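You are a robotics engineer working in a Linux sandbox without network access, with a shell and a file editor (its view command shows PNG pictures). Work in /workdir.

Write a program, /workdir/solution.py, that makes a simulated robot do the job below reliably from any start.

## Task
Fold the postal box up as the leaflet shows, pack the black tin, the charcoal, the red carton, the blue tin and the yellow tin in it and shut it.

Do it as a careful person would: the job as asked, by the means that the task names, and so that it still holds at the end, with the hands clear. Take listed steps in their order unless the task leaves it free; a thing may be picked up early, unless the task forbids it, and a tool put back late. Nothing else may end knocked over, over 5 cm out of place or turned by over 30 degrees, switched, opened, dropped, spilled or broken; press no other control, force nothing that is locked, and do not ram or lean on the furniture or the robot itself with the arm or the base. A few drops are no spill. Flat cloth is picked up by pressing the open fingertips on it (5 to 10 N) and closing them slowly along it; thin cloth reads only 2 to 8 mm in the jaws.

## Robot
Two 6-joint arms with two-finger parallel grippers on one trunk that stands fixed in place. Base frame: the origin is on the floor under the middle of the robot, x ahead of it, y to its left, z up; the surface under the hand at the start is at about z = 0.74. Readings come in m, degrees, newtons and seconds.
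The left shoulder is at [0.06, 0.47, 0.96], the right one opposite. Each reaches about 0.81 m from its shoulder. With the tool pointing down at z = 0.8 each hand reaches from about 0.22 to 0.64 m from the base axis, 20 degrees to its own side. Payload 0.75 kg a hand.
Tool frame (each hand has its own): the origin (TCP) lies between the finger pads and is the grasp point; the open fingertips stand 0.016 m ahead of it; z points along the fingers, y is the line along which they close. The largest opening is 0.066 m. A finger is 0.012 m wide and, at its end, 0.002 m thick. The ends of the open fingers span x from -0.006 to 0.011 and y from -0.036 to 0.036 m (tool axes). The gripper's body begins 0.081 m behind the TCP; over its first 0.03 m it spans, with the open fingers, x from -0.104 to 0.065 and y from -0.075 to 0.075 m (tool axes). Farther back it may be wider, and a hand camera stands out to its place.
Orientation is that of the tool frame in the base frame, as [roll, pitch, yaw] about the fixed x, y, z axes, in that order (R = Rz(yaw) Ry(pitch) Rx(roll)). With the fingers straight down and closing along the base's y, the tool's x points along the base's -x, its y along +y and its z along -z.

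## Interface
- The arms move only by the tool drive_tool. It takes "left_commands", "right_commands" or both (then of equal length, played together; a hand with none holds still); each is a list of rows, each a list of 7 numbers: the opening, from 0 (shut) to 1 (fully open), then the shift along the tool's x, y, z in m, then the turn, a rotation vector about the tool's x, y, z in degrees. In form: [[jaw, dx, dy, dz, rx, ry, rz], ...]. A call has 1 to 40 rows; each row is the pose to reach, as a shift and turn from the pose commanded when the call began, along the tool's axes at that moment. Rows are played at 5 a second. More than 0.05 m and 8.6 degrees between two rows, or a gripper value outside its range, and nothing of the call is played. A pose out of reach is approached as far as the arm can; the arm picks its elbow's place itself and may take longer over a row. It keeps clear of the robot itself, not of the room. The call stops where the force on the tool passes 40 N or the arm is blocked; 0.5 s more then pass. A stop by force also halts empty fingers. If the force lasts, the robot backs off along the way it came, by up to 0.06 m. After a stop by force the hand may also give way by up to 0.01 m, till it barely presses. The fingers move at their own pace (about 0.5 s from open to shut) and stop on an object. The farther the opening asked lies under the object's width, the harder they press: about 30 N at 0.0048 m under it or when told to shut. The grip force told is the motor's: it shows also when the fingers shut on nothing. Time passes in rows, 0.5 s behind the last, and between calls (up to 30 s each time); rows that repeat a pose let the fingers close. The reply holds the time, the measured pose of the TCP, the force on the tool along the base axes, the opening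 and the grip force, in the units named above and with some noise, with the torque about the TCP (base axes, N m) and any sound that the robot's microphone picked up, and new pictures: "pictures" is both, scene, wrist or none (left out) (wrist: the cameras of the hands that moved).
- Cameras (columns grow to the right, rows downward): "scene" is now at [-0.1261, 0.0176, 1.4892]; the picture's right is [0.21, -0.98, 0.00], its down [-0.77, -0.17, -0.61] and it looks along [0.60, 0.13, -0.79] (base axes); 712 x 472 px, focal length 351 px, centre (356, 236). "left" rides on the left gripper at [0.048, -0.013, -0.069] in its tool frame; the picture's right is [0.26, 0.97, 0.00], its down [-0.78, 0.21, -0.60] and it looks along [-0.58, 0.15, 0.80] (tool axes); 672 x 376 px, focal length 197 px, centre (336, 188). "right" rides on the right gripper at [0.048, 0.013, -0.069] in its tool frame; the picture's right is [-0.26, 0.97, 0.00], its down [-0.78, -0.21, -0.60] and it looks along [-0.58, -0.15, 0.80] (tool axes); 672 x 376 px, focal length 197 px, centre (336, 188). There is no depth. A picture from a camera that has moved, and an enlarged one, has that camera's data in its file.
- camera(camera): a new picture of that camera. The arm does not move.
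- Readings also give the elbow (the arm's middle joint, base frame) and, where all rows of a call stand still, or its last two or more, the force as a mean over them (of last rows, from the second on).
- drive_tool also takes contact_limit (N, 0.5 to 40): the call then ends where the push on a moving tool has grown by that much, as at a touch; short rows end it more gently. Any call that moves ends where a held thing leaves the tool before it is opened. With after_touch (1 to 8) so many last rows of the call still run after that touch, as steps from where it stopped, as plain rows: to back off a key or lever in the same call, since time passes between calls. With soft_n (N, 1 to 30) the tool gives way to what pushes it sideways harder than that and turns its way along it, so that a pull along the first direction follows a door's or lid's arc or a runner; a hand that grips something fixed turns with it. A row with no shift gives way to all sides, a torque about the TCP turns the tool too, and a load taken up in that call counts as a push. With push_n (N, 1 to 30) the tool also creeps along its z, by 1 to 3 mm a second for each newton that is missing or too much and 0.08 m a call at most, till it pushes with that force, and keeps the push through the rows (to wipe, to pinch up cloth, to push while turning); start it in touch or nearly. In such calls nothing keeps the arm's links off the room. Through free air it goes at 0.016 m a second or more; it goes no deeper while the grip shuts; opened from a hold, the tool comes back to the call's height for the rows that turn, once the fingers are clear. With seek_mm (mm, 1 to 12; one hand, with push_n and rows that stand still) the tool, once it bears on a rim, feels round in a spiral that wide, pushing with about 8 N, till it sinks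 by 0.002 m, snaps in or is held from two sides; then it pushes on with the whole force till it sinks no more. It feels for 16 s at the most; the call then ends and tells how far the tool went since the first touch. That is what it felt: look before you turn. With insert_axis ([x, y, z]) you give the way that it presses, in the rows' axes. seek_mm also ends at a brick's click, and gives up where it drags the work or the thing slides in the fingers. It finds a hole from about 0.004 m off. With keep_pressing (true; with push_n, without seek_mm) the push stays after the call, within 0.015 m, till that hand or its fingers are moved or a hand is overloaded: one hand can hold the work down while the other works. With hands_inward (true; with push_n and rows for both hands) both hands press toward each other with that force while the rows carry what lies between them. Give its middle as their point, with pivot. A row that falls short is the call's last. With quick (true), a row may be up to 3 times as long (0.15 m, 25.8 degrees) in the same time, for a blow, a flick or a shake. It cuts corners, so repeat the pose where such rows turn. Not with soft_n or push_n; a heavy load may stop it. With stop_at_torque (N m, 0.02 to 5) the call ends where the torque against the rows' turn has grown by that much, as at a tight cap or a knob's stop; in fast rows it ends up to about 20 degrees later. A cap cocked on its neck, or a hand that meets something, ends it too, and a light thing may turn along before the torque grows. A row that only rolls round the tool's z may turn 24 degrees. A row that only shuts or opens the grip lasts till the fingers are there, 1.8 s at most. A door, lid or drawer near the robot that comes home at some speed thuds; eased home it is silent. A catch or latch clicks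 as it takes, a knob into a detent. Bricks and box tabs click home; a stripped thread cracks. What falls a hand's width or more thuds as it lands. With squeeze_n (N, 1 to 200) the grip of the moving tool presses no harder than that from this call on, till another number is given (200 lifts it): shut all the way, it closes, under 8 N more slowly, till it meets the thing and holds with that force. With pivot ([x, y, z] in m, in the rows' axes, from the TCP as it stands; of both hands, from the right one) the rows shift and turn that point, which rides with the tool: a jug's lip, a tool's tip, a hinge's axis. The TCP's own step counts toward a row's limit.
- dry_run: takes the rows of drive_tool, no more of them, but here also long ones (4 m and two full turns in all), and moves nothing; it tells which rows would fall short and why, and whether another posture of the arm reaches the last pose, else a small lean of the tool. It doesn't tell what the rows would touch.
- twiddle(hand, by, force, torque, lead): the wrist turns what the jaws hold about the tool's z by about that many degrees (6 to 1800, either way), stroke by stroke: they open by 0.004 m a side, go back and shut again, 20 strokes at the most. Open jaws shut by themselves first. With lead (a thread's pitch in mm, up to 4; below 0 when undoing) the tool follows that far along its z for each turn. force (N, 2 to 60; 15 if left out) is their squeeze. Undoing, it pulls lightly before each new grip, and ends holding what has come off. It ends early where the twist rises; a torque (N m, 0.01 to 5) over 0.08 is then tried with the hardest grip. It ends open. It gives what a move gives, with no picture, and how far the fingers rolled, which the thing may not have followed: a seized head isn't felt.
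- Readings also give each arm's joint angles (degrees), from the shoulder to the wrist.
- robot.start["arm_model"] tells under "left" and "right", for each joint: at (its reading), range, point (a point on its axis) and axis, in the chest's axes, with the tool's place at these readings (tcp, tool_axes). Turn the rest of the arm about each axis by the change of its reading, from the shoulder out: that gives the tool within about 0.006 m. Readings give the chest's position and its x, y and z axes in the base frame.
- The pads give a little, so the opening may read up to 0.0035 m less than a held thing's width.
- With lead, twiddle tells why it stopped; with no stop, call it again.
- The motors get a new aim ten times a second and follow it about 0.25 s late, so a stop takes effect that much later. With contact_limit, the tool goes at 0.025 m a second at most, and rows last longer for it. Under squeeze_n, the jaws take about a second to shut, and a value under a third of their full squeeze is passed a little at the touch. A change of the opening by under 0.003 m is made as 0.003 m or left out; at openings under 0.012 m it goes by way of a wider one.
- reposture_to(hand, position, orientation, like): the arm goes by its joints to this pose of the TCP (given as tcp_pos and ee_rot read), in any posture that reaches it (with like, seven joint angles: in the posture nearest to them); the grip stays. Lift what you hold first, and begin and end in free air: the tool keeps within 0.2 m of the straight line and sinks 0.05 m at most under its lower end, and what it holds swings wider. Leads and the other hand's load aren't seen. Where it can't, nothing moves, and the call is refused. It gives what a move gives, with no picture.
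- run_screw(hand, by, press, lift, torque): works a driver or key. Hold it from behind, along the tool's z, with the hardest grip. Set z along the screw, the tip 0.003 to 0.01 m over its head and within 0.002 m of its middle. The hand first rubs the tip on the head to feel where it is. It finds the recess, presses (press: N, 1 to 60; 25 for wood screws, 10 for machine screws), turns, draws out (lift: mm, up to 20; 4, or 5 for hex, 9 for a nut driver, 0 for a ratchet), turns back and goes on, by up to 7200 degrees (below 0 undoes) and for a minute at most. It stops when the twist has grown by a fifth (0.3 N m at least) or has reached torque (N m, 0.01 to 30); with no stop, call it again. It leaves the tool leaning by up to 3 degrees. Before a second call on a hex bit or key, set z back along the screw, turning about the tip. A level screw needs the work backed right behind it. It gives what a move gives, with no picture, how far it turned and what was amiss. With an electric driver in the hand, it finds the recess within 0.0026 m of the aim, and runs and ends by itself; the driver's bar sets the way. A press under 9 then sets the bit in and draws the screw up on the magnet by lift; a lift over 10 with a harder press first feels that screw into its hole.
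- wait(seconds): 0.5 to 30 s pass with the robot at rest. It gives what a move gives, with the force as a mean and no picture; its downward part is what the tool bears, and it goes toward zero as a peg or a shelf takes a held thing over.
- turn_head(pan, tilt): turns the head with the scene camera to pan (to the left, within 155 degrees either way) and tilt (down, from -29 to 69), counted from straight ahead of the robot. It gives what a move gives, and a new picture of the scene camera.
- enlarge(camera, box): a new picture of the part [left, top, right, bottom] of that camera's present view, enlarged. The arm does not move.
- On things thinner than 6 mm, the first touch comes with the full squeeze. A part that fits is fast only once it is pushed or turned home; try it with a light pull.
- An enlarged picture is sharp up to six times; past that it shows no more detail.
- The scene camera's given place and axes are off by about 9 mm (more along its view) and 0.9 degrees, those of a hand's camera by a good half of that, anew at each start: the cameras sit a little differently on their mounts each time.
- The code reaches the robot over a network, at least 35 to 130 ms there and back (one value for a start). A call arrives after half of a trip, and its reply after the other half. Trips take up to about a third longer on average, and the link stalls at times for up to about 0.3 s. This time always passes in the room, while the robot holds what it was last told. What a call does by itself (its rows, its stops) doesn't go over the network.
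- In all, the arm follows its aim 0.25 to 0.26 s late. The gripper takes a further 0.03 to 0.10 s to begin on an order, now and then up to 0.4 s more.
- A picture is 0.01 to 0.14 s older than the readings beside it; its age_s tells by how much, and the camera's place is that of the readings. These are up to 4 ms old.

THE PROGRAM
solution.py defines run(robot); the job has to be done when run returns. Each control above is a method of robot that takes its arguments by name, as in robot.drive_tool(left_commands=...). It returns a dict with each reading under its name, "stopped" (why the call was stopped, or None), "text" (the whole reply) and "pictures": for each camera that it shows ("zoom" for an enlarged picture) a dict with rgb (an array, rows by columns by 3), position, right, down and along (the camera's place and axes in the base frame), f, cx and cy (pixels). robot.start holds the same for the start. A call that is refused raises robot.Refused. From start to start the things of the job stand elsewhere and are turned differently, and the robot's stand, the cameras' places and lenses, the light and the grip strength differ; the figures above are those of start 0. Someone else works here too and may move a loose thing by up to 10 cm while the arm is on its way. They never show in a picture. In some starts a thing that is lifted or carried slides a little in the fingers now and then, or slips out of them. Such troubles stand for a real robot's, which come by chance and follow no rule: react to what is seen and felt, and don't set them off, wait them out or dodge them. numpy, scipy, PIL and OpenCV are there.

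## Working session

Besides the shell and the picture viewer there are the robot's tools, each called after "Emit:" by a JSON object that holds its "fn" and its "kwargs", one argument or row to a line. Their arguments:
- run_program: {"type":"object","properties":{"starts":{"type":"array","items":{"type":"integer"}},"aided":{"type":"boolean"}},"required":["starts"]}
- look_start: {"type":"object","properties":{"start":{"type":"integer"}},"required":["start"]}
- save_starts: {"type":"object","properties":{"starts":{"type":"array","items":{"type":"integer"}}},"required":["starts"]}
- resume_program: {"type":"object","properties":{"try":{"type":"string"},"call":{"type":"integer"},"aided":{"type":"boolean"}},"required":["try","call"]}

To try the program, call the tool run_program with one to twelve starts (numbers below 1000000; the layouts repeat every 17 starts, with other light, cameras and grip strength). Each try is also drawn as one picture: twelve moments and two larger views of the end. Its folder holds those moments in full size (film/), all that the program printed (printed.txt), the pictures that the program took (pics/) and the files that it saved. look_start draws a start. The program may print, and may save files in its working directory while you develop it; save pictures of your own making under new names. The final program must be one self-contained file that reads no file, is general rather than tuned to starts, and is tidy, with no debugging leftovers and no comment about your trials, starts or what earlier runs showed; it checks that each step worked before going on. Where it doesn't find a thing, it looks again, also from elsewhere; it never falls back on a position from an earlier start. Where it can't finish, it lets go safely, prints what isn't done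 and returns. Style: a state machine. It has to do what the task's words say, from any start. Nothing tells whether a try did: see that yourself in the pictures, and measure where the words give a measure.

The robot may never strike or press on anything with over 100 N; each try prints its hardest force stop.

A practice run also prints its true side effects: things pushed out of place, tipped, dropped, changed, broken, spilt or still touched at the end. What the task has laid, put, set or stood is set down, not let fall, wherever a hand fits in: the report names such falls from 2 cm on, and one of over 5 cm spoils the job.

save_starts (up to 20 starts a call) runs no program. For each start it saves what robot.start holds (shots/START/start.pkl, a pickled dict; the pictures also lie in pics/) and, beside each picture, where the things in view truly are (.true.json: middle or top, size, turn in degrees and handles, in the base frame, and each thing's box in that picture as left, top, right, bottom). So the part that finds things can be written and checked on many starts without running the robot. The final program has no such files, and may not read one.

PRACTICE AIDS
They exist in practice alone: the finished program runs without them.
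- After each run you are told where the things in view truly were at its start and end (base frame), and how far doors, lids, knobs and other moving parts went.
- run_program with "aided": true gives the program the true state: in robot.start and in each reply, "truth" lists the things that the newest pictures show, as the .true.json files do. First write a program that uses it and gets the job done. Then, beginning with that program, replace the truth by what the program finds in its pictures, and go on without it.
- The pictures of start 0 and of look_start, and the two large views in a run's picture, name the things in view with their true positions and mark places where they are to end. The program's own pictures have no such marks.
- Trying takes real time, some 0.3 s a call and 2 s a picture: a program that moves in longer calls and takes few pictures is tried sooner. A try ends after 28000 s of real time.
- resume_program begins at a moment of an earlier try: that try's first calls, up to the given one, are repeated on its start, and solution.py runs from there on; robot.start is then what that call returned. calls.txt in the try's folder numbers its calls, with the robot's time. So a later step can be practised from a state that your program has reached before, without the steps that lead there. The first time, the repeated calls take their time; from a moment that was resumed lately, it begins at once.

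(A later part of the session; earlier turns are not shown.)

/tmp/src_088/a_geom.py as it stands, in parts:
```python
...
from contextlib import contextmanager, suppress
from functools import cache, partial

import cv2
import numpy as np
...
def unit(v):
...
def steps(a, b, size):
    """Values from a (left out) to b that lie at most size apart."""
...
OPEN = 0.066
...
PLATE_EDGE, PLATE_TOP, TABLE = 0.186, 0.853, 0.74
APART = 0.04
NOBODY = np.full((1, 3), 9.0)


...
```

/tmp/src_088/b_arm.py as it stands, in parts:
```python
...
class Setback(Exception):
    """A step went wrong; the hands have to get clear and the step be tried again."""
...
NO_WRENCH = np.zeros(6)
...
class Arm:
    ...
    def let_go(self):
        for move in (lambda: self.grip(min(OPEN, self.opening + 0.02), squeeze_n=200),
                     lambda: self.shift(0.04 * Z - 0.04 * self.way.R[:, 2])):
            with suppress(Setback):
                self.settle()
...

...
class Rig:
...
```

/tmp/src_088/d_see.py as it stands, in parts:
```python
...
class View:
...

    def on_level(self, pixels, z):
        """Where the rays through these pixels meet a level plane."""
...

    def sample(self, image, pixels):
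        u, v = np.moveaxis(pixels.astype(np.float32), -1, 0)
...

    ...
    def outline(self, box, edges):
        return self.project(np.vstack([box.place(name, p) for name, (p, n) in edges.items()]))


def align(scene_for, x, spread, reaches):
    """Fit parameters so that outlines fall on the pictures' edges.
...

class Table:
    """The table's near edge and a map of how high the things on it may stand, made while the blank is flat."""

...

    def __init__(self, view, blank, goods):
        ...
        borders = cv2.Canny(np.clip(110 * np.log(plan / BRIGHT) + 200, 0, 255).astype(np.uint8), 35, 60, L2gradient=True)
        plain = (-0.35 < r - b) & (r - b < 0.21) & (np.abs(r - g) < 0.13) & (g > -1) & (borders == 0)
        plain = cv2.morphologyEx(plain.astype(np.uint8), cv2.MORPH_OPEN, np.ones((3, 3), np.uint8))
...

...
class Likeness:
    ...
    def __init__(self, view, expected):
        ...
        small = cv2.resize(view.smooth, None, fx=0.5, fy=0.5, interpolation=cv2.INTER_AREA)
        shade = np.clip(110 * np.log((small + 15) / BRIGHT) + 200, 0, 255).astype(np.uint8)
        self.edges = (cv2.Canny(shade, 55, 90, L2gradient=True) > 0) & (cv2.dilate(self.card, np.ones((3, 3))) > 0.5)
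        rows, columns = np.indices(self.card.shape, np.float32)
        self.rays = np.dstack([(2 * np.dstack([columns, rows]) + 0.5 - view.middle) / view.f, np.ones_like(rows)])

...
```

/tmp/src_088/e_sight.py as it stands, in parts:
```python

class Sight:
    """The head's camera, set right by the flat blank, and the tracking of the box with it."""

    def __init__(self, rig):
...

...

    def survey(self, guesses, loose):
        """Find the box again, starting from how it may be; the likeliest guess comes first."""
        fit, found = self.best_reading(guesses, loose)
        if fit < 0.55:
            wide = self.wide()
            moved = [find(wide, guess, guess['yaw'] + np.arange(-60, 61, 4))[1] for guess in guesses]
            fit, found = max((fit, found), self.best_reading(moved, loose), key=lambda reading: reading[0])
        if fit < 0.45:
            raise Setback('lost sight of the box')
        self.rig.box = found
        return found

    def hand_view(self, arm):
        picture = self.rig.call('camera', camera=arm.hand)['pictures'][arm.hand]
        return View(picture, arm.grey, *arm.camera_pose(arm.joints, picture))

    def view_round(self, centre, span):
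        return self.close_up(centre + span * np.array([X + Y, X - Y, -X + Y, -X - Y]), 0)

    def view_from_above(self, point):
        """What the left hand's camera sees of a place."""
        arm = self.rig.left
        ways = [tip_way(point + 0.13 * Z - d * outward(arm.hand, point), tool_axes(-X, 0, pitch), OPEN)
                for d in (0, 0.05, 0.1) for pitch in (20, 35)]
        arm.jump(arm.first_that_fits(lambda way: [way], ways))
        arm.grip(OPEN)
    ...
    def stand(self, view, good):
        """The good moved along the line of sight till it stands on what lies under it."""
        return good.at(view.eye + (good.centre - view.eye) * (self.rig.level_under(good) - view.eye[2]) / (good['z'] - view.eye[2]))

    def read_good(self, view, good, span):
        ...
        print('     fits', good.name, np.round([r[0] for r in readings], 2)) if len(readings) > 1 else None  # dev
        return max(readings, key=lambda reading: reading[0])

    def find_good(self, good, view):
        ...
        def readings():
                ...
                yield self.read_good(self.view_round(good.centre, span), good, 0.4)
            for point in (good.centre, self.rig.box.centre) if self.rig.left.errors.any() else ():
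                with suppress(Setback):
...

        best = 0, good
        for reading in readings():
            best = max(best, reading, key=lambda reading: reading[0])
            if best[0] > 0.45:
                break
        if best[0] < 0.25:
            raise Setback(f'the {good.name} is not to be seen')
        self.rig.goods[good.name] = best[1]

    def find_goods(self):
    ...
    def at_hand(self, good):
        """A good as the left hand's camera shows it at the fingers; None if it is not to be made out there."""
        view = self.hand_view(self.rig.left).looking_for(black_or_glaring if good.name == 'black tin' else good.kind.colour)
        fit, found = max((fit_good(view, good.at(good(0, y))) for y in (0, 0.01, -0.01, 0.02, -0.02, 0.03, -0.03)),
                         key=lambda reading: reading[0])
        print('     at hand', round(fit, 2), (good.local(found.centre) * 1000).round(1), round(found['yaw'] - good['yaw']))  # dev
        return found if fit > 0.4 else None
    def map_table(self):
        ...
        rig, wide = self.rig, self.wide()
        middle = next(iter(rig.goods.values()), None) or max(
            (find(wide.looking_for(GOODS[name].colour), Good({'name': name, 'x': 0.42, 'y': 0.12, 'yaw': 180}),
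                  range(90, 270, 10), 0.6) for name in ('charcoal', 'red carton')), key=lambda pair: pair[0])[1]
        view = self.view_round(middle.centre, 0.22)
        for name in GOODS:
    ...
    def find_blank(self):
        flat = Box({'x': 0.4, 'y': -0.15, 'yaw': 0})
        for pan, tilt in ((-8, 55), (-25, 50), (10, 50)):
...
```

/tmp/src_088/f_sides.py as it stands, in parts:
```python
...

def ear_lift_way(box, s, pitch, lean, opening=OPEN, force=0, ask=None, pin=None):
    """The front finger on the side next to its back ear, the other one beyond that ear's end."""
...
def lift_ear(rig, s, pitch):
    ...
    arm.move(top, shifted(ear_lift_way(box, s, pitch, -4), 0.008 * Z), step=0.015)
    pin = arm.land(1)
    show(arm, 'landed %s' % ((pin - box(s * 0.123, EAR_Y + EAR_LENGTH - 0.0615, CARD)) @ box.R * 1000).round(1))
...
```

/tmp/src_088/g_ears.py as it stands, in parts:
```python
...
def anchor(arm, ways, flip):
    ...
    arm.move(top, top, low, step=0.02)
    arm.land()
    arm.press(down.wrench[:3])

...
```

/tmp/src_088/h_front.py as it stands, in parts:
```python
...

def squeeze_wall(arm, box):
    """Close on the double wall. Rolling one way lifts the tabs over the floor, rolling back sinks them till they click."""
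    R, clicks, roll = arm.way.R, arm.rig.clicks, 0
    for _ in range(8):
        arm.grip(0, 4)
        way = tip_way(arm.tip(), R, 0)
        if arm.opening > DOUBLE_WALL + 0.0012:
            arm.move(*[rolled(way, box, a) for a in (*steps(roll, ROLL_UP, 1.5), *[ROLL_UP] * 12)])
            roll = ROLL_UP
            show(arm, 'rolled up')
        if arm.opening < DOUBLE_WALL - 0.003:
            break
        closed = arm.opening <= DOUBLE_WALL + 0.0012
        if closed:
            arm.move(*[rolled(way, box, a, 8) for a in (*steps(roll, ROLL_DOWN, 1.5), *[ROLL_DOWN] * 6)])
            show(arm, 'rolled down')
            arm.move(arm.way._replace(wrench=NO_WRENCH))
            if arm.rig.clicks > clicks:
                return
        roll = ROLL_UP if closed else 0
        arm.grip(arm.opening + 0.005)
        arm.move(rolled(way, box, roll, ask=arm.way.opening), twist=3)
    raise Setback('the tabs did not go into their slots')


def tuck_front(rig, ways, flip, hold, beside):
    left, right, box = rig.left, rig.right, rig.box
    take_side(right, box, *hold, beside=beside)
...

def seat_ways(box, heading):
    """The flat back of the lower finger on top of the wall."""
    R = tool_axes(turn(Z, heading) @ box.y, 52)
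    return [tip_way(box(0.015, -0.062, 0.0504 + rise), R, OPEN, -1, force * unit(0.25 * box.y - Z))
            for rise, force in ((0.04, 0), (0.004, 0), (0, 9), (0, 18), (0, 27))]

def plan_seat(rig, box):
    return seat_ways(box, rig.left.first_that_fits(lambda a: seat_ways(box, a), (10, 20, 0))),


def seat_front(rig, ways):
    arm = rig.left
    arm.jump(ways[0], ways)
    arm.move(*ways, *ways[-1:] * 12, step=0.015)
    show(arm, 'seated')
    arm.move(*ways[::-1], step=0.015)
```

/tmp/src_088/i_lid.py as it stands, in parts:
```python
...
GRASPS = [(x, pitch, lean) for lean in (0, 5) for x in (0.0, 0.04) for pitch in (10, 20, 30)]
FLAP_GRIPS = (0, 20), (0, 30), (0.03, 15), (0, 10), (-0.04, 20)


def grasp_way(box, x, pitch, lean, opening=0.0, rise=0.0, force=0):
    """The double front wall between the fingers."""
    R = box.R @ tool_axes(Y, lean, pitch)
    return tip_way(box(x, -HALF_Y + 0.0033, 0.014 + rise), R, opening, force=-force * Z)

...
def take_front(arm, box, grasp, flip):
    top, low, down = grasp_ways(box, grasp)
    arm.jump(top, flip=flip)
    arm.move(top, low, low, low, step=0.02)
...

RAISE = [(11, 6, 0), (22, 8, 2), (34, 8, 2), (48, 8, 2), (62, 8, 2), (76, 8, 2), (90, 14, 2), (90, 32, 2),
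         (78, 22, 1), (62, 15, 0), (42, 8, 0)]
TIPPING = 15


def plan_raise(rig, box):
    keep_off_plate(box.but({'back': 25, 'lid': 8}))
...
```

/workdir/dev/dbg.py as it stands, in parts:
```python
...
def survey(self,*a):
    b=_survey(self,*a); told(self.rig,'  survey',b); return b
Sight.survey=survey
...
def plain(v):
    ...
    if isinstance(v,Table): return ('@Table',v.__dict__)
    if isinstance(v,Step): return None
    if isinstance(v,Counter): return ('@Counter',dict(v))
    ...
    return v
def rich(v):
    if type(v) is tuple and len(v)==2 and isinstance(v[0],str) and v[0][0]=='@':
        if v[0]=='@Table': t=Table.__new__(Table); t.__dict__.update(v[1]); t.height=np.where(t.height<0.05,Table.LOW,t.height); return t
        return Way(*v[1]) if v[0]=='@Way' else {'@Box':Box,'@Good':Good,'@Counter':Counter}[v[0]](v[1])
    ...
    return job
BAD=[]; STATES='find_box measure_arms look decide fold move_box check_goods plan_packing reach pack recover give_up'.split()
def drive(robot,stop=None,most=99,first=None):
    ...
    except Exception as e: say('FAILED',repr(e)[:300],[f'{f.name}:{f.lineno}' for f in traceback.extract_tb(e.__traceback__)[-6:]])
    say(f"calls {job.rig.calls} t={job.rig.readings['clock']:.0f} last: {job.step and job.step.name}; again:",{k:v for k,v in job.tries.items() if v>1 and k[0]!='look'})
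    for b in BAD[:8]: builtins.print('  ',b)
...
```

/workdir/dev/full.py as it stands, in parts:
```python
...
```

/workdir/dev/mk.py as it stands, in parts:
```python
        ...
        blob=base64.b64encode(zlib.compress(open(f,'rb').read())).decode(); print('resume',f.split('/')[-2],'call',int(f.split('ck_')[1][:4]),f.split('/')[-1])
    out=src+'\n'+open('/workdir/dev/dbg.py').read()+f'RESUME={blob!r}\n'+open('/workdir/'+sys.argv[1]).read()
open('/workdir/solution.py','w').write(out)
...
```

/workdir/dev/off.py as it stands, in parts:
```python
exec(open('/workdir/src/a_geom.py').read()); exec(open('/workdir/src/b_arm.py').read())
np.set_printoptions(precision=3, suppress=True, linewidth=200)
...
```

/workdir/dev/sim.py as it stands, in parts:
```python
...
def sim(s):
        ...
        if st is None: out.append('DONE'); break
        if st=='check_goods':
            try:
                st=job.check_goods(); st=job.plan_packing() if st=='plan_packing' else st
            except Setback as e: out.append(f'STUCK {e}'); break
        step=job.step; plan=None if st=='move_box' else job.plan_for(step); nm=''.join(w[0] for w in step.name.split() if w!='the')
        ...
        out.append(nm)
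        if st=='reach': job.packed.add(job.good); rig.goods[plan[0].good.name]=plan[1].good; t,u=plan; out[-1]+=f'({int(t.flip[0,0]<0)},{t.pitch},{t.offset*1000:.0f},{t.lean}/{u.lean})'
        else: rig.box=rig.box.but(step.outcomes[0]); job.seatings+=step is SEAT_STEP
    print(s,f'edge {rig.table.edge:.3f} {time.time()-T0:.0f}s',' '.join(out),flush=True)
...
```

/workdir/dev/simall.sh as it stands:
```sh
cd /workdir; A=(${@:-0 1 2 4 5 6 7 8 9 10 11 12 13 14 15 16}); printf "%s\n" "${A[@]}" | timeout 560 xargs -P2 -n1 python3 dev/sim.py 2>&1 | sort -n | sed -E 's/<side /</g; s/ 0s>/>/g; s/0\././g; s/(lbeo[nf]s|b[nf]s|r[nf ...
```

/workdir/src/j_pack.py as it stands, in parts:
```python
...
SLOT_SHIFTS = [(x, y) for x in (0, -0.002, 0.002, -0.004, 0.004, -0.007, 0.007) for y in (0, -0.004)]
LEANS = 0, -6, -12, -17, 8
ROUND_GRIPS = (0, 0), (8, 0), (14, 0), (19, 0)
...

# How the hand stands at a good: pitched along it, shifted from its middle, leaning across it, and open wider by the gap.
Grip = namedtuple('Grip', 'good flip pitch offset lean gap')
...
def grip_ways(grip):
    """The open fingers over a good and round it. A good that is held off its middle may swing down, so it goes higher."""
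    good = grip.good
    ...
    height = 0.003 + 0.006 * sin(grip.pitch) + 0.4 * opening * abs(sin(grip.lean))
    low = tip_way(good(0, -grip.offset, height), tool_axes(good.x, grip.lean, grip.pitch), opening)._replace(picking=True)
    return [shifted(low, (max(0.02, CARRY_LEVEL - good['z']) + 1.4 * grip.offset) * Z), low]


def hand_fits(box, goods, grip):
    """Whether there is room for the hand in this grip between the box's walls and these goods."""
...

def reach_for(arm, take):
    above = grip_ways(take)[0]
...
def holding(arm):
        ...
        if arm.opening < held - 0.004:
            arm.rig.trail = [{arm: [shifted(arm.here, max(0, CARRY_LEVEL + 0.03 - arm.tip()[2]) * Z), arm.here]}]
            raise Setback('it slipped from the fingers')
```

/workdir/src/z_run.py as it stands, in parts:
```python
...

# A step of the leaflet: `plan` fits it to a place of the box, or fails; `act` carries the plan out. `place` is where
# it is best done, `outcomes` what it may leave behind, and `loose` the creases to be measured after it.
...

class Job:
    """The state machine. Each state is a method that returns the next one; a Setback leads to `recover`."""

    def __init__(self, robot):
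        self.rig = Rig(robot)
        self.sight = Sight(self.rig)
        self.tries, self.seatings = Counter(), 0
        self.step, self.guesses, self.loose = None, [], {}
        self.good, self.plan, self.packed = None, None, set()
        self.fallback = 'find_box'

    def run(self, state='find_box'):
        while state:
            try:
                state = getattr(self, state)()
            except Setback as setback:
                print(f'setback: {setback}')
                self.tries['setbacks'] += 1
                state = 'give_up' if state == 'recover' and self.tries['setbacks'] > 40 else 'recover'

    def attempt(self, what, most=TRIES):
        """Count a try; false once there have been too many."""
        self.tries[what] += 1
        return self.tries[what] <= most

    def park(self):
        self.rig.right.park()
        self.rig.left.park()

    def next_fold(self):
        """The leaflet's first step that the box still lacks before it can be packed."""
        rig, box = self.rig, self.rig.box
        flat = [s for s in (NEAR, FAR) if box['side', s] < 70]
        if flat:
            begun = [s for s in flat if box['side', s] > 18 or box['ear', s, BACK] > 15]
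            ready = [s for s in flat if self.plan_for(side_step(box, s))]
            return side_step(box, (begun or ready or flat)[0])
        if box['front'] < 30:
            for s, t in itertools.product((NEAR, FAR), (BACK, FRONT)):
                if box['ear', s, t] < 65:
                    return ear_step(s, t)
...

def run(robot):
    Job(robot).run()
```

```bash
cd /workdir && grep -ho 'landed \[[^]]*\]' runs/08[5-8]*/log.txt | tr -d '[]' | awk '{print $NF}' | sort -n | sed -n '1p;$p' && cat > /tmp/e.py <<'EOF'
exec(open('/workdir/dev/ed.py').read())
# ---- packing
cut('src/j_pack.py','def hand_fits(','def reach_for(','''def hand_fits(grip, goods, box=None):
    """Whether there is room for the hand in this grip between these goods and the box's walls."""
    low = grip_ways(grip)[1]
    points = low.p + hand_wires(low.opening) @ (low.R @ grip.flip).T
    return (all(good.distance(points).min() > 0.0015 for good in goods)
            and (box is None or box.distance(points, WALLS).min() > 0.0015))


def clear_of_walls(box, good):
    """Whether a good lies in the box so that the wings and the flap can pass it."""
    x, y, _ = box.local(good.pieces()[0]).T
    return np.abs(x).max() < 0.086 and -0.068 < y.min() and y.max() < 0.078


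def carried(good, box, goal):
    """A good as it lies once the box, with what is in it, has been moved to the goal."""
    if not box.holds(good):
        return good
    return good.at(goal(*box.local(good.centre))).but({'yaw': good['yaw'] + goal['yaw'] - box['yaw']})


def grips_that_fit(arm, good, goods, box):
    yaws = (180, 200, 160, 220, 135, 250, 110) if good.round else 90 + (good['yaw'] - 90) % 180 + np.array([0, 180])
    for lean, (pitch, offset), flip in itertools.product(LEANS, ROUND_GRIPS if good.round else LONG_GRIPS, FLIPS):
        grips = (Grip(good.but({'yaw': yaw}), flip, pitch, offset, lean, gap)
                 for gap in (0.02, 0.012, 0.006) if gap * abs(lean) < 0.21 for yaw in yaws)
        yield from itertools.islice((grip for grip in grips if arm.strain(grip_ways(grip)[::-1], flip) <= 0
                                     and hand_fits(grip, goods, box)), 1)


def ways_to_take(rig, good, others):
    """The grips that pick a good up. At need the box has to move off, or the fingers wedge other goods aside."""
    walls = rig.box if rig.box.holds(good) else None
    tops = [other.at(other.centre - 0.014 * Z) for other in others]
    for goods, box in (others, rig.box), (others, walls), (tops, walls):
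        if takes := list(grips_that_fit(rig.left, good, goods, box)):
            return takes
    return []


def spots_for(box, good, inside, points):
    """The good set down at those of these points of the box where it has room, each with what speaks against it."""
    for point, heading in itertools.product(points, (0, 15, 30, -15, -30) if good.round else (0,)):
        spot = good.at(box(*point)).but({'yaw': box['yaw'] + heading})
        rim = spot.place(spot.name, spot.rim()[0] + 0.005 * Z)
        if clear_of_walls(box, spot) and all(other.distance(rim).min() > 0.002 for other in inside):
            yield np.abs(np.subtract(point[:2], good.kind.slot)).sum() / 0.003 + abs(heading) / 15, spot


def ways_to_pack(rig, good):
    """Pairs of grips that take a good and set it down, the plainest first.

    If its own place in the box is blocked, it goes elsewhere on the floor or on top of another good.
    """
    box, others = rig.box, [other for other in rig.goods.values() if other is not good]
    inside, takes, pairs = [other for other in others if box.holds(other)], ways_to_take(rig, good, others), []
    own = [(*np.add(good.kind.slot, shift), CARD) for shift in SLOT_SHIFTS]
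    tops = [box.local(other(0, 0, other.height)) for other in inside if other['z'] < TABLE + 2 * CARD]
    for points in own, SPARE_SLOTS + tops:
        changes = sorted(((cost + abs(lean) / 10, spot, lean) for cost, spot in spots_for(box, good, inside, points)
                          for lean in (0, -3, -5, 3)), key=itemgetter(0))
        for take in takes:
            awkward = take.offset / 0.003 + take.pitch / 15 + abs(take.lean) / 6 + (0.02 - take.gap) / 0.005
            puts = ((awkward + cost, take, take._replace(good=spot, lean=take.lean + lean, gap=RELEASE))
                    for cost, spot, lean in changes)
            pairs += itertools.islice((pair for pair in puts if hand_fits(pair[2], inside, box)), 4)
        if pairs:
            break
    return [pair[1:] for pair in sorted(pairs, key=itemgetter(0))]


def plan_good(pairs, rig, box):
    for pair in pairs:
        take, put = (grip._replace(good=carried(grip.good, rig.box, box)) for grip in pair)
        (above, low), (over, down) = grip_ways(take), grip_ways(put)
        if (all(rig.left.strain(ways, take.flip) <= 0 for ways in ([down], [low], [above, *between(above, over, 6)]))
                and hand_fits(take, [], box)):
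            return take, put
    raise Setback('a place in the box is out of reach')


''')
sub('src/j_pack.py',("LEANS = 0,","SPARE_SLOTS = [(x, y, CARD) for x in np.arange(-0.06, 0.061, 0.012) for y in np.arange(-0.04, 0.033, 0.012)]\nLEANS = 0,"),
 ("# How the hand stands at a good: pitched along it, shifted from its middle, leaning across it, and open wider by the gap.","# How the hand stands at a good: pitched along it, off its middle, leaning across it, and open wider by the gap."),
 ('"""The open fingers over a good and round it. A good that is held off its middle may swing down, so it goes higher."""','"""The open fingers over a good and round it. A good held off its middle may swing down, so it goes higher."""'),
 ("""    low = tip_way(good(0, -grip.offset, height), tool_axes(good.x, grip.lean, grip.pitch), opening)._replace(picking=True)
""","""    low = tip_way(good(0, -grip.offset, height), tool_axes(good.x, grip.lean, grip.pitch), opening)
    low = low._replace(picking=True)
"""),
 ("""            arm.rig.trail = [{arm: [shifted(arm.here, max(0, CARRY_LEVEL + 0.03 - arm.tip()[2]) * Z), arm.here]}]
""","""            rise = max(0, CARRY_LEVEL + 0.03 - arm.tip()[2])
            arm.rig.trail = [{arm: [shifted(arm.here, rise * Z), arm.here]}]
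"""))
sub('src/a_geom.py',("from functools import cache, partial\n","from functools import cache, partial\nfrom operator import itemgetter\n"),
 ("APART = 0.04\n","APART = 0.04\nWORKSPACE = {'x': 0.42, 'y': 0.0}\n"))
# ---- arms
sub('src/b_arm.py',("""        for move in (lambda: self.grip(min(OPEN, self.opening + 0.02), squeeze_n=200),
                     lambda: self.shift(0.04 * Z - 0.04 * self.way.R[:, 2])):
""","""        \"\"\"Set down what the fingers hold, open them and draw them back.\"\"\"
        for move in (lambda: self.way.opening == 0 and self.opening > 0.014 and self.land(depth=0.1),
                     lambda: self.grip(min(OPEN, self.opening + 0.02), squeeze_n=200),
                     lambda: self.shift(0.04 * Z - 0.04 * self.way.R[:, 2])):
"""))
sub('src/f_sides.py',("pin = arm.land(1)","pin = land_on_card(arm, 1)"),
 ("def ear_lift_way(box","""def land_on_card(arm, finger=0):
    tip = arm.land(finger)
    if tip[2] > TABLE + CARD + 0.01:
        raise Setback('something lies on the card')
    return tip


def ear_lift_way(box"""))
sub('src/g_ears.py',("    arm.land()\n","    land_on_card(arm)\n"))
# ---- tabs
cut('src/h_front.py','def squeeze_wall(','def tuck_front(','''def squeeze_wall(arm, box):
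    """Close on the double wall. Rolling one way lifts the tabs over the floor, rolling back sinks them."""
    R, roll, sinkings = arm.way.R, 0, 0
    for _ in range(8):
        arm.grip(0, 4)
        way = tip_way(arm.tip(), R, 0)
        if arm.opening > DOUBLE_WALL + 0.0012:
            arm.move(*[rolled(way, box, a) for a in (*steps(roll, ROLL_UP, 1.5), *[ROLL_UP] * 12)])
            roll = ROLL_UP
            show(arm, 'rolled up')
        if arm.opening < DOUBLE_WALL - 0.003:
            break
        closed = arm.opening <= DOUBLE_WALL + 0.0012
        if closed:
            arm.move(*[rolled(way, box, a, 8) for a in (*steps(roll, ROLL_DOWN, 1.5), *[ROLL_DOWN] * 6)])
            show(arm, 'rolled down')
            arm.move(arm.way._replace(wrench=NO_WRENCH))
            sinkings += 1
            if arm.rig.clicks or sinkings == 3:
                return
        roll = ROLL_UP if closed else 0
        arm.grip(arm.opening + 0.005)
        arm.move(rolled(way, box, roll, ask=arm.way.opening), twist=3)
    raise Setback('the tabs did not go into their slots')


''')
sub('src/h_front.py',("((0.04, 0), (0.004, 0), (0, 9), (0, 18), (0, 27))]","((0.04, 0), (0.004, 0), (0, force / 3), (0, force / 1.5), (0, force))]"),
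 ("def seat_ways(box, heading):","def seat_ways(box, heading, force):"),
 ("-1, force * unit(0.25 * box.y - Z))\n            for rise, force in","-1, push * unit(0.25 * box.y - Z))\n            for rise, push in"),
 ("""    return seat_ways(box, rig.left.first_that_fits(lambda a: seat_ways(box, a), (10, 20, 0))),
""","""    \"\"\"Tabs that have not clicked yet need the harder push.\"\"\"
    force = 18 if rig.clicks else 27
    return rig.left.first_that_fits(list, [seat_ways(box, heading, force) for heading in (10, 20, 0)]),
"""),
 ("    arm.jump(ways[0], ways)\n","    arm.jump(ways[0], ways)\n    show(arm, 'before')\n"),
 ("    arm.move(*ways[::-1], step=0.015)\n","    arm.move(*ways[::-1], step=0.015)\n    show(arm, 'after')\n"))
# ---- sight
cut('src/e_sight.py','    def survey(','    def hand_view(','''    def survey(self, guesses, loose):
        """Find the box again, starting from how it may be: there, then all over the table, then from above."""
        def readings():
            yield self.best_reading(guesses, loose)
            for look in self.wide, partial(self.view_from_above, guesses[0].centre):
                with suppress(Setback):
                    view = look()
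                    moved = [find(view, guess, guess['yaw'] + np.arange(-60, 61, 4))[1] for guess in guesses]
                    yield self.best_reading(moved, loose)

        fit, found = best_of(readings(), 0.55)
        self.fit = fit  # dev
        if fit < 0.45:
            raise Setback('lost sight of the box')
        self.rig.box = found
        return found

''')
sub('src/e_sight.py',("""        arm = self.rig.left
        ways = [tip_way(point""","""        arm = self.rig.left
        if not arm.errors.any():
            raise Setback('the left arm has not been measured yet')
        ways = [tip_way(point"""),
 ("(good.centre, self.rig.box.centre) if self.rig.left.errors.any() else ():","good.centre, self.rig.box.centre:"),
 ("""        best = 0, good
        for reading in readings():
            best = max(best, reading, key=lambda reading: reading[0])
            if best[0] > 0.45:
                break
        if best[0] < 0.25:
            raise Setback(f'the {good.name} is not to be seen')
        self.rig.goods[good.name] = best[1]
""","""        fit, found = best_of(readings(), 0.45)
        if fit < 0.25:
            raise Setback(f'the {good.name} is not to be seen')
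        self.rig.goods[good.name] = found
"""),
 ("return max(readings, key=lambda reading: reading[0])","return best_of(readings)"),
 ("""        fit, found = max((fit_good(view, good.at(good(0, y))) for y in (0, 0.01, -0.01, 0.02, -0.02, 0.03, -0.03)),
                         key=lambda reading: reading[0])
""","""        fit, found = best_of(fit_good(view, good.at(good(0, y))) for y in (0, 0.01, -0.01, 0.02, -0.02, 0.03, -0.03))
"""),
 ("""        view = self.hand_view(self.rig.left).looking_for(black_or_glaring if good.name == 'black tin' else good.kind.colour)
""","""        colour = black_or_glaring if good.name == 'black tin' else good.kind.colour
        view = self.hand_view(self.rig.left).looking_for(colour)
"""),
 ("""        middle = next(iter(rig.goods.values()), None) or max(
            (find(wide.looking_for(GOODS[name].colour), Good({'name': name, 'x': 0.42, 'y': 0.12, 'yaw': 180}),
                  range(90, 270, 10), 0.6) for name in ('charcoal', 'red carton')), key=lambda pair: pair[0])[1]
""","""        middle = rig.goods.get('red carton') or best_of(
            find(wide.looking_for(GOODS[name].colour), Good({'name': name, **WORKSPACE, 'yaw': 180}),
                 range(90, 270, 10), 0.6) for name in ('charcoal', 'red carton'))[1]
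"""),
 ("Box({'x': 0.4, 'y': -0.15, 'yaw': 0})","Box({**WORKSPACE, 'yaw': 0})"),
 ("""        return good.at(view.eye + (good.centre - view.eye) * (self.rig.level_under(good) - view.eye[2]) / (good['z'] - view.eye[2]))
""","""        ray = good.centre - view.eye
        return good.at(view.eye + ray * (self.rig.level_under(good) - view.eye[2]) / ray[2])
"""),
 ("\n\nclass Sight:",'''

def best_of(readings, enough=math.inf):
    """The best of some pairs of a fit and a thing. They are only taken till one fits well enough."""
    best = -math.inf, None
    for reading in readings:
        best = max(best, reading, key=itemgetter(0))
        if best[0] > enough:
            break
    return best


class Sight:'''))
# ---- job
cut('src/z_run.py','class Job:','def run(robot):','''class Job:
    """The state machine. Each state is a method that returns the next one; a Setback leads to `recover`."""

    def __init__(self, robot):
        self.rig = Rig(robot)
        self.sight = Sight(self.rig)
        self.tries, self.seatings, self.folded = Counter(), 0, False
        self.step, self.plan, self.guesses, self.loose = None, None, [], {}
        self.packed = {}
        self.after_setback = 'find_box'

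    def run(self, state='find_box'):
        while state:
            try:
                state = getattr(self, state)()
            except (Setback, ValueError, cv2.error) as setback:
                print(f'setback: {setback}')
                state = 'recover' if self.attempt('recover', 8 * TRIES) else 'give_up'

    def attempt(self, what, most=TRIES):
        """Count a try; false once there have been too many."""
        self.tries[what] += 1
        return self.tries[what] <= most

    def park(self):
        self.rig.right.park()
        self.rig.left.park()

    def next_fold(self):
        """The leaflet's first step that the box still lacks before it can be packed."""
        box, clicked = self.rig.box, self.rig.clicks > 0
        flat = [s for s in (NEAR, FAR) if box['side', s] < 70]
        if flat:
            begun = [s for s in flat if box['side', s] > 18 or box['ear', s, BACK] > 15]
            ready = [s for s in flat if self.plan_for(side_step(box, s))]
            return side_step(box, (begun or ready or flat)[0])
        if box['front'] < 30:
            for s, t in itertools.product((NEAR, FAR), (BACK, FRONT)):
                if box['ear', s, t] < 65:
                    return ear_step(s, t)
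            return SWEEP_STEP
        if box['inner'] < 80 or not clicked and self.tries[TUCK_STEP.name] <= self.seatings:
            return TUCK_STEP
        if not clicked or not self.seatings:
            return SEAT_STEP
        if box['back'] < 28:
            return RAISE_STEP
        for s in (NEAR, FAR):
            if box['wing', s] < 75:
                return wing_step(s)
        if box['flap'] < 45:
            return FLAP_STEP
        return None if self.tries[RESEAT_STEP.name] else RESEAT_STEP

    def plan_for(self, step):
        """The step's plan for the box where it stands, if there is one."""
        with suppress(Setback):
            if overhang(self.rig, self.rig.box) < step.place.overhang + 0.008:
                return step.plan(self.rig, self.rig.box)
        return None

    def doubt(self, what, in_doubt):
        """Stop for what the hand's camera shows. If it shows the same a third time running, touch has to decide."""
        self.tries[what] *= in_doubt
        if in_doubt and self.attempt(what, 2):
            raise Setback(what)

    def is_packed(self, good):
        """Whether a good has been set down in the box and still lies there."""
        box = self.rig.box
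        return (good.name in self.packed and clear_of_walls(box, good)
                and np.linalg.norm(box.local(good.centre) - self.packed[good.name]) < 0.014)

    # The states.

    def find_box(self):
        if not self.attempt('find the box'):
            return 'give_up'
        self.park()
        self.sight.find_blank()
        self.sight.map_table()
        return 'measure_arms'

    def measure_arms(self):
        for arm, count in (self.rig.right, 14), (self.rig.left, 12):
            self.sight.calibrate(arm, count)
            self.sight.survey([self.rig.box], {})
        self.sight.map_table()
        self.after_setback, self.guesses = 'look_round', [self.rig.box]
        return 'decide'

    def look(self):
        """See what the last step has done to the box."""
        self.park()
        self.guesses, self.loose = [self.sight.survey(self.guesses, self.loose)], {}
        return 'decide'

    def look_round(self):
        """After a setback, a good may be what was in the way."""
        self.look()
        if not self.folded:
            with suppress(Setback):
                self.sight.find_goods()
        return 'decide'

    def decide(self):
        if self.step is SHUT_STEP:
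            return None if self.rig.box['back'] + self.rig.box['lid'] > 172 else 'fold'
        self.step = self.next_fold()
        self.folded = self.step is None
        return 'find_goods' if self.folded else 'fold'

    def fold(self):
        step, box = self.step, self.rig.box
        plan = self.plan_for(step)
        if plan is None:
            return 'move_box'
        if not self.attempt(step.name):
            return 'give_up'
        self.guesses, self.loose = [box, *map(box.but, step.outcomes)], step.loose
        step.act(self.rig, *plan)
        self.guesses = self.guesses[1:] + self.guesses[:1]
        self.seatings += step is SEAT_STEP
        return 'look'

    def move_box(self):
        if not self.attempt(('move', self.step.name), 4):
            return 'give_up'
        rig = self.rig
        goal, move, *how = choose_place(rig, self.step.place, self.step.plan)
        self.guesses = [goal, rig.box]
        move(rig, goal, *how)
        rig.goods = {name: carried(good, rig.box, goal) for name, good in rig.goods.items()}
        return 'look'

    def find_goods(self):
        self.sight.find_goods()
        return 'choose_good'

    def choose_good(self):
        """Go on with the first good that isn't packed. One that fell into the box and offers no grip stays there."""
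        goods = self.rig.goods.values()
        for good in goods:
            name = f'pack the {good.name}'
            if self.is_packed(good) or not self.attempt(name, 3 * TRIES):
                continue
            if pairs := ways_to_pack(self.rig, good):
                self.step = Step(name, PACKING_PLACE, partial(plan_good, pairs))
                self.plan = self.plan_for(self.step)
                return 'move_box' if self.attempt('bring the box to the goods', 1) or not self.plan else 'reach'
        if not all(map(self.rig.box.holds, goods)):
            raise Setback('a good offers no grip')
        self.step = SHUT_STEP
        return 'fold'

    def reach(self):
        take = self.plan[0]
        reach_for(self.rig.left, take)
        seen = self.sight.at_hand(take.good)
        self.doubt(f'the {take.good.name} is not where it was', seen is None)
        if seen and (np.abs(take.good.local(seen.centre)[:2]) > (0.001 + 0.3 * take.gap, 0.006)).any():
            self.rig.goods[seen.name] = seen
            return 'choose_good'
        return 'pack'

    def pack(self):
        arm, (take, put) = self.rig.left, self.plan
        name = take.good.name
        self.packed.pop(name, None)
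        grip_good(arm, take)
        before = self.sight.hand_view(arm)
        carry_good(arm, take, put)
        same = sameness(before, self.sight.hand_view(arm), take.good)
        print('     at hand same', round(same, 2), take[2:], put.lean)  # dev
        self.doubt(f'the {name} has slid in the fingers', same < 0.4)
        set_down(arm, put)
        self.rig.goods[name], self.packed[name] = put.good, self.rig.box.local(put.good.centre)
        return 'look'

    def recover(self):
        self.rig.back_out()
        return self.after_setback

    def give_up(self):
        self.rig.back_out()
        for arm in (self.rig.right, self.rig.left):
            with suppress(Setback):
                arm.park()
        undone = [] if self.folded else ['folding the box up']
        undone += [f'packing the {name}' for name in GOODS if name not in self.packed]
        print(f'not done: {", ".join([*undone, "shutting the lid"])}')


''')
cut('src/z_run.py','# A step of the leaflet','class Job:','''# A step of the job: `place` is where the box best stands for it, and `plan` fits it to a place of the box, or fails.
# A fold also has `act` to carry the plan out, the `outcomes` that it may leave, and the creases that are `loose` in it.
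Step = namedtuple('Step', 'name place plan act outcomes loose', defaults=[None, [{}], {}])
SWEPT = {'front': 51, 'top': 51, 'inner': 7}
TUCKED = {'front': 90, 'top': 90, 'inner': 90}
TRIES = 5


def side_name(s):
    return 'near' if s == NEAR else 'far'


def side_step(box, s):
    """Each of a side's steps wants a place that will do for the ones after it, while there is a hold to move it by."""
    side, ear, name = ('side', s), ('ear', s, BACK), f'{side_name(s)} side'
    place = Place(0.445, -0.175, 184) if s == NEAR else Place(0.375, -0.185, 165)

    def wrench(rig, box):
        plan_side(s, rig, box.but({side: 28}))
        plan_side(s, rig, box.but({side: 55}))
        return plan_wrench(s, rig, box)

    def lift(rig, box):
        if box['side', -s] > 70:
            wrench(rig, box.but({ear: 28}))
        return plan_lift(s, rig, box)

    if box[side] > 42:
        return Step(f'fold the {name} up', place, partial(plan_side, s), fold_side,
                    [{side: 89, ear: -8, ('ear', s, FRONT): -15}], {side: (30, 110), ear: (-30, 60)})
    if box[side] > 18:
        return Step(f'raise the {name}', place, partial(plan_side, s), fold_side,
                    [{side: 55}], {side: (18, 80), ear: (-5, 60)})
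    if box[ear] > 15:
        return Step(f'bend the {name}', place, wrench, wrench_side, [{side: 29}], {side: (0, 40), ear: (0, 60)})
    return Step(f'lift the back ear of the {name}', place, lift, lift_ear, [{ear: 28}], {ear: (0, 60)})


def ear_step(s, t):
    return Step(f'fold in the {side_name(s)} {"back" if t == BACK else "front"} ear', Place(0.372, -0.195, 180),
                partial(plan_ear, s, t), fold_ear, [{('ear', s, t): 0.585 * EAR_TWIST[t]}], {('ear', s, t): (-30, 110)})


def wing_step(s):
    place = Place(0.395, -0.125, 180) if s == NEAR else Place(0.38, -0.12, 162)
    return Step(f'fold in the {side_name(s)} wing', place, partial(plan_wing, s), twist,
                [{('wing', s): 91}], {'back': (20, 90), ('wing', s): (0, 110)})


SWEEP_STEP = Step('fold the front wall up', Place(0.39, -0.16, 180), plan_sweep, sweep_front,
                  [SWEPT], {'front': (0, 75), 'top': (0, 75)})
TUCK_STEP = Step('fold the inner wall down', Place(0.39, -0.105, 178), plan_tuck, tuck_front,
                 [TUCKED, dict.fromkeys(TUCKED, 55)])
SEAT_STEP = Step('press the tabs home', Place(0.39, -0.12, 180), plan_seat, seat_front)
RAISE_STEP = Step('fold the back wall up', Place(0.395, -0.125, 180), plan_raise, raise_lid,
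                  [{'back': 44, 'lid': 10}], {'back': (0, 90), 'lid': (0, 40)})
FLAP_STEP = Step('fold the flap in', Place(0.39, -0.12, 172), plan_flap, twist,
                 [{'flap': 65}], {'back': (20, 90), 'flap': (0, 110)})
RESEAT_STEP = SEAT_STEP._replace(name='press the tabs home again, as holding the wall loosens them')
SHUT_STEP = Step('shut the lid', Place(0.385, -0.1, 182), plan_shut, shut_lid,
                 [{'back': 89, 'lid': 91, 'flap': 87}], {'back': (35, 92), 'lid': (0, 96)})
PACKING_PLACE = Place(0.355, -0.04, 186, margin=0.002, overhang=0.024)


''')
sub('dev/dbg.py',("'find_box measure_arms look decide fold move_box check_goods plan_packing reach pack recover give_up'","'find_box measure_arms look look_round decide fold move_box find_goods choose_good reach pack recover give_up'"),
 ("told(self.rig,'  survey',b)","told(self.rig,f'  survey {self.fit:.2f}',b)"),
 ("if isinstance(v,Step): return None","if isinstance(v,Step): return '@shut' if v is SHUT_STEP else None"),
 ("def rich(v):\n","def rich(v):\n    if type(v) is str and v=='@shut': return SHUT_STEP\n"),
 ("if v>1 and k[0]!='look'}","if v>1+(k=='pack the black tin') and k[:5]!='bring'}"))
sub('dev/sim.py',("""        if st=='check_goods':
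            try:
                st=job.check_goods(); st=job.plan_packing() if st=='plan_packing' else st
""","""        if st=='find_goods':
            try:
                st=job.choose_good()
"""),("job.packed.add(job.good);","job.packed[plan[0].good.name]=rig.box.local(plan[1].good.centre);"),
 ("job.seatings+=step is SEAT_STEP","job.seatings+=step is SEAT_STEP; job.tries[step.name]+=1; rig.clicks+=step is TUCK_STEP"))
EOF
python3 /tmp/e.py && python3 dev/mk.py final && awk 'length>120{print FILENAME": "FNR": "length}' solution.py; python3 -m pyflakes solution.py 2>&1 | head; bash dev/simall.sh 8 9 5 12
```

```text
-3.3
-0.4
solution.py: 189: 124
solution.py: 534: 121
solution.py: 964: 121
solution.py: 1034: 122
solution.py: 1085: 123
solution.py: 1287: 121
solution.py: 1438: 132
solution.py: 1461: 122
solution.py: 1842: 121
solution.py: 2147: 135
solution.py: 2153: 128
solution.py: 2157: 138
python3.13: No module named pyflakes
5 edge .240 15s ffsu <.443 -.188 180 1s> fnsu finbe finfe <.368 -.196 180> fifbe fiffe ffwu <.393 -.108 180> fiwd pth fbwu finw fifw ffi pthaahwlt <.355 -.076 180 1s> pbt(0,20,0,0/0) pc(1,26,6,-6/-9) prc(0,10,0,-6/-3) pbt(0,0,0,0/-5) pyt(0,0,0,0/0) sl DONE
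8 edge .300 16s <_ear .443 -.204 180> fnsu <.405 -.212 174> ffsu finbe finfe fifbe fiffe ffwu <.405 -.132 174 1s> fiwd pth fbwu finw fifw ffi pthaahwlt <.380 -.100 180 1s> pbt(0,20,0,-17/-20) pc(0,35,10,-6/-11) prc(1,26,6,8/8) pbt(0,14,0,0/0) pyt(0,8,0,0/0) <.405 -.108 180> sl DONE
9 edge .240 17s ffsu <.443 -.220 186> fnsu finbe finfe fifbe <.368 -.228 180> fiffe ffwu <.405 -.148 168 3s> fiwd pth fbwu finw fifw ffi pthaahwlt <.355 -.124 186 1s> pbt(1,30,10,-6/-6) pc(0,35,20,-6/-11) prc(1,26,6,8/8) pbt(0,14,0,0/0) pyt(0,8,0,0/0) sl DONE
12 edge .248 15s <_ear .443 -.164 180> fnsu <.380 -.188 168> ffsu finbe finfe fifbe fiffe ffwu <.393 -.108 180> fiwd pth fbwu finw fifw ffi pthaahwlt <.355 -.044 186 1s> pbt(0,20,0,0/0) pc(0,20,0,0/-5) prc(0,10,0,0/0) pbt(0,0,0,0/0) pyt(0,0,0,0/0) sl DONE
```

```bash
cd /workdir && grep -nE '^.{121,}$' src/*.py | grep -v '# dev' | grep -v 'show('
```

```text
src/b_arm.py:55:    # Joint offsets (6), shift (3) and tilt (2) of the shoulder, stretch of the links, turn (3) and shift (3) of the camera.
src/b_arm.py:401:                self.follow({arm: [way._replace(wrench=NO_WRENCH) for way in path[::-1]] for arm, path in paths.items()},
src/d_see.py:184:        borders = cv2.Canny(np.clip(110 * np.log(plan / BRIGHT) + 200, 0, 255).astype(np.uint8), 35, 60, L2gradient=True)
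src/d_see.py:254:        return (self.edges & near).sum() - 0.25 * borders.sum() - 0.15 * np.abs((labels > 0) - self.card).sum() - surprise
src/d_see.py:305:    around = cv2.copyMakeBorder(detail(after), *[reach] * 4, cv2.BORDER_CONSTANT)[y:y + h + 2 * reach, x:x + w + 2 * reach]
src/e_sight.py:181:                    and self.rig.room(way.p + HAND_POINTS @ way.R.T).min() > 0.03 and arm.strain([way], np.eye(3)) < -4):
src/f_sides.py:132:        return tip_way(rim(angle) + down * depth - inward * slack / 2, R, gap + slack, -1, ask=gap + slack - CARD * (slack < 0.003))
src/f_sides.py:155:    return pinch_ways(box, s, min(lean, 90 - box['side', s]), pitch) + [overfold_way(box, s, a, pitch) for a in (90, far)]
src/i_lid.py:76:    return plan_lid(rig, box, raise_ways, list(itertools.product((-0.04, 0), (0, -20, 20, -40))), [tipped(box, TIPPING)])
src/k_shut.py:76:    left.move(stop[1], shifted(push(70, 30), -0.03 * box.y - 0.02 * Z), shifted(push(70, 30), -0.01 * box.y), push(70, 30), step=0.015)
src/k_shut.py:85:    rig.follow({left: [shifted(left.way._replace(wrench=NO_WRENCH), k * (0.4 * Z - box.y)) for k in (0.003, 0.012, 0.03, 0.05)],
src/k_shut.py:91:    right.move(clamp(90, 0), shifted(clamp(90, 0), 0.006 * Z + 0.006 * box.y), shifted(clamp(90, 0), 0.07 * Z + 0.04 * box.y), step=0.015)
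```

```bash
cd /workdir && cat > /tmp/e.py <<'EOF'
exec(open('/workdir/dev/ed.py').read())
sub('src/b_arm.py',("    # Joint offsets (6), shift (3) and tilt (2) of the shoulder, stretch of the links, turn (3) and shift (3) of the camera.\n",
 "    # Joint offsets (6), shift (3) and tilt (2) of the shoulder, stretch of the links, camera's turn (3) and shift (3).\n"),
 ("""                self.follow({arm: [way._replace(wrench=NO_WRENCH) for way in path[::-1]] for arm, path in paths.items()},
                            squeeze_n=200)
""","""                backward = {arm: [way._replace(wrench=NO_WRENCH) for way in path[::-1]] for arm, path in paths.items()}
                self.follow(backward, squeeze_n=200)
"""))
sub('src/d_see.py',("        borders = cv2.Canny(np.clip(110 * np.log(plan / BRIGHT) + 200, 0, 255).astype(np.uint8), 35, 60, L2gradient=True)\n",
 "        borders = sharp_edges(plan, 35, 60)\n"),
 ("(g > -1) & (borders == 0)","(g > -1) & ~borders"),
 ("""        shade = np.clip(110 * np.log((small + 15) / BRIGHT) + 200, 0, 255).astype(np.uint8)
        self.edges = (cv2.Canny(shade, 55, 90, L2gradient=True) > 0) & (cv2.dilate(self.card, np.ones((3, 3))) > 0.5)
""","""        self.edges = sharp_edges(small + 15, 55, 90) & (cv2.dilate(self.card, np.ones((3, 3))) > 0.5)
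"""),
 ("class Table:",'''def sharp_edges(image, low, high):
    """Where brightness or colour steps, in light and shade alike."""
    shade = np.clip(110 * np.log(image / BRIGHT) + 200, 0, 255).astype(np.uint8)
    return cv2.Canny(shade, low, high, L2gradient=True) > 0


class Table:'''),
 ("        return (self.edges & near).sum() - 0.25 * borders.sum() - 0.15 * np.abs((labels > 0) - self.card).sum() - surprise\n",
  "        unlike = np.abs((labels > 0) - self.card).sum()\n        return (self.edges & near).sum() - 0.25 * borders.sum() - 0.15 * unlike - surprise\n"),
 ("""    around = cv2.copyMakeBorder(detail(after), *[reach] * 4, cv2.BORDER_CONSTANT)[y:y + h + 2 * reach, x:x + w + 2 * reach]
""","""    around = np.pad(detail(after), reach)[y:y + h + 2 * reach, x:x + w + 2 * reach]
"""))
sub('src/e_sight.py',("min() > 0.03 and arm.strain([way], np.eye(3)) < -4):","min() > 0.03\n                    and arm.strain([way], np.eye(3)) < -4):"))
sub('src/f_sides.py',("R, gap + slack, -1, ask=gap + slack - CARD * (slack < 0.003))","R, gap + slack, -1,\n                       ask=gap + slack - CARD * (slack < 0.003))"),
 ("    return pinch_ways(box, s, min(lean, 90 - box['side', s]), pitch) + [overfold_way(box, s, a, pitch) for a in (90, far)]\n",
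  "    return (pinch_ways(box, s, min(lean, 90 - box['side', s]), pitch)\n            + [overfold_way(box, s, a, pitch) for a in (90, far)])\n"))
sub('src/i_lid.py',("    return plan_lid(rig, box, raise_ways, list(itertools.product((-0.04, 0), (0, -20, 20, -40))), [tipped(box, TIPPING)])\n",
 "    options = list(itertools.product((-0.04, 0), (0, -20, 20, -40)))\n    return plan_lid(rig, box, raise_ways, options, [tipped(box, TIPPING)])\n"),
 ("""RAISE = [(11, 6, 0), (22, 8, 2), (34, 8, 2), (48, 8, 2), (62, 8, 2), (76, 8, 2), (90, 14, 2), (90, 32, 2),
         (78, 22, 1), (62, 15, 0), (42, 8, 0)]
TIPPING = 15


""",""),
 ("FLAP_GRIPS = (0, 20), (0, 30), (0.03, 15), (0, 10), (-0.04, 20)\n","""FLAP_GRIPS = (0, 20), (0, 30), (0.03, 15), (0, 10), (-0.04, 20)
TIPPING = 15

# The angles of the back wall's crease and the lid's, and the force that it takes to hold them.
RAISE = [(11, 6, 0), (22, 8, 2), (34, 8, 2), (48, 8, 2), (62, 8, 2), (76, 8, 2), (90, 14, 2), (90, 32, 2),
         (78, 22, 1), (62, 15, 0), (42, 8, 0)]
"""))
sub('src/k_shut.py',("    left.move(stop[1], shifted(push(70, 30), -0.03 * box.y - 0.02 * Z), shifted(push(70, 30), -0.01 * box.y), push(70, 30), step=0.015)\n",
 "    left.move(stop[1], *[shifted(push(70, 30), -d * box.y - h * Z) for d, h in ((0.03, 0.02), (0.01, 0), (0, 0))],\n              step=0.015)\n"),
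 ("    rig.follow({left: [shifted(left.way._replace(wrench=NO_WRENCH), k * (0.4 * Z - box.y)) for k in (0.003, 0.012, 0.03, 0.05)],\n",
  "    eased = left.way._replace(wrench=NO_WRENCH)\n    rig.follow({left: [shifted(eased, k * (0.4 * Z - box.y)) for k in (0.003, 0.012, 0.03, 0.05)],\n"),
 ("    right.move(clamp(90, 0), shifted(clamp(90, 0), 0.006 * Z + 0.006 * box.y), shifted(clamp(90, 0), 0.07 * Z + 0.04 * box.y), step=0.015)\n",
  "    right.move(*[shifted(clamp(90, 0), d * box.y + h * Z) for d, h in ((0, 0), (0.006, 0.006), (0.04, 0.07))],\n               step=0.015)\n"))
EOF
python3 /tmp/e.py && cat > dev/lint.py <<'EOF'
import ast,re,collections
src=open('/workdir/solution.py').read(); t=ast.parse(src)
uses=collections.Counter(re.findall(r'[A-Za-z_][A-Za-z_0-9]*',src))
names=set()
for n in ast.walk(t):
    if isinstance(n,(ast.FunctionDef,ast.ClassDef)): names.add(n.name)
    if isinstance(n,ast.Name) and isinstance(n.ctx,ast.Store): names.add(n.id)
    if isinstance(n,ast.alias): names.add((n.asname or n.name).split('.')[-1])
print('once only:',[n for n in names if uses[n]==1 and not n.startswith('__')])
for f in ast.walk(t):
    if isinstance(f,ast.FunctionDef):
        loads={n.id for n in ast.walk(f) if isinstance(n,ast.Name) and isinstance(n.ctx,ast.Load)}
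        st={n.id for n in ast.walk(f) if isinstance(n,ast.Name) and isinstance(n.ctx,ast.Store)}|{a.arg for a in f.args.args}
        un=st-loads-{'_','self'}
        if un: print(f.name,f.lineno,un)
import builtins
defined=names|set(dir(builtins))|{a.arg for f in ast.walk(t) if isinstance(f,(ast.FunctionDef,ast.Lambda)) for a in f.args.args+f.args.kwonlyargs+[x for x in (f.args.vararg,f.args.kwarg) if x]}|{h.name for h in ast.walk(t) if isinstance(h,ast.ExceptHandler)}
print('undefined:',{n.id for n in ast.walk(t) if isinstance(n,ast.Name) and n.id not in defined})
print('long:',[i+1 for i,l in enumerate(src.splitlines()) if len(l)>120], 'lines',src.count('\n'))
EOF
python3 dev/mk.py final && python3 dev/lint.py; python3 dev/mk.py dev/full.py
```

```text
once only: ['on_level']
take_front 1800 {'down'}
frame 643 {'name'}
outline 872 {'n'}
undefined: set()
long: [] lines 2529
```

```bash
cd /workdir && cat > /tmp/e.py <<'EOF'
exec(open('/workdir/dev/ed.py').read())
s=open('src/d_see.py').read(); a=s.index('    def on_level('); b=s.index('    def sample(')
body=s[a:b]; open('src/d_see.py','w').write(s[:a]+s[b:])
import textwrap
open('dev/dbg.py','a').write(textwrap.dedent(body).rstrip()+'\nView.on_level=on_level\n')
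sub('src/i_lid.py',("    top, low, down = grasp_ways(box, grasp)\n","    top, low, _ = grasp_ways(box, grasp)\n"))
sub('src/d_see.py',("for name, (p, n) in edges.items()]))\n\n\ndef align","for name, (p, _) in edges.items()]))\n\n\ndef align"))
EOF
python3 /tmp/e.py && python3 dev/mk.py final && python3 dev/lint.py; python3 dev/mk.py dev/full.py
```

```text
once only: []
frame 643 {'name'}
undefined: set()
long: [] lines 2523
```

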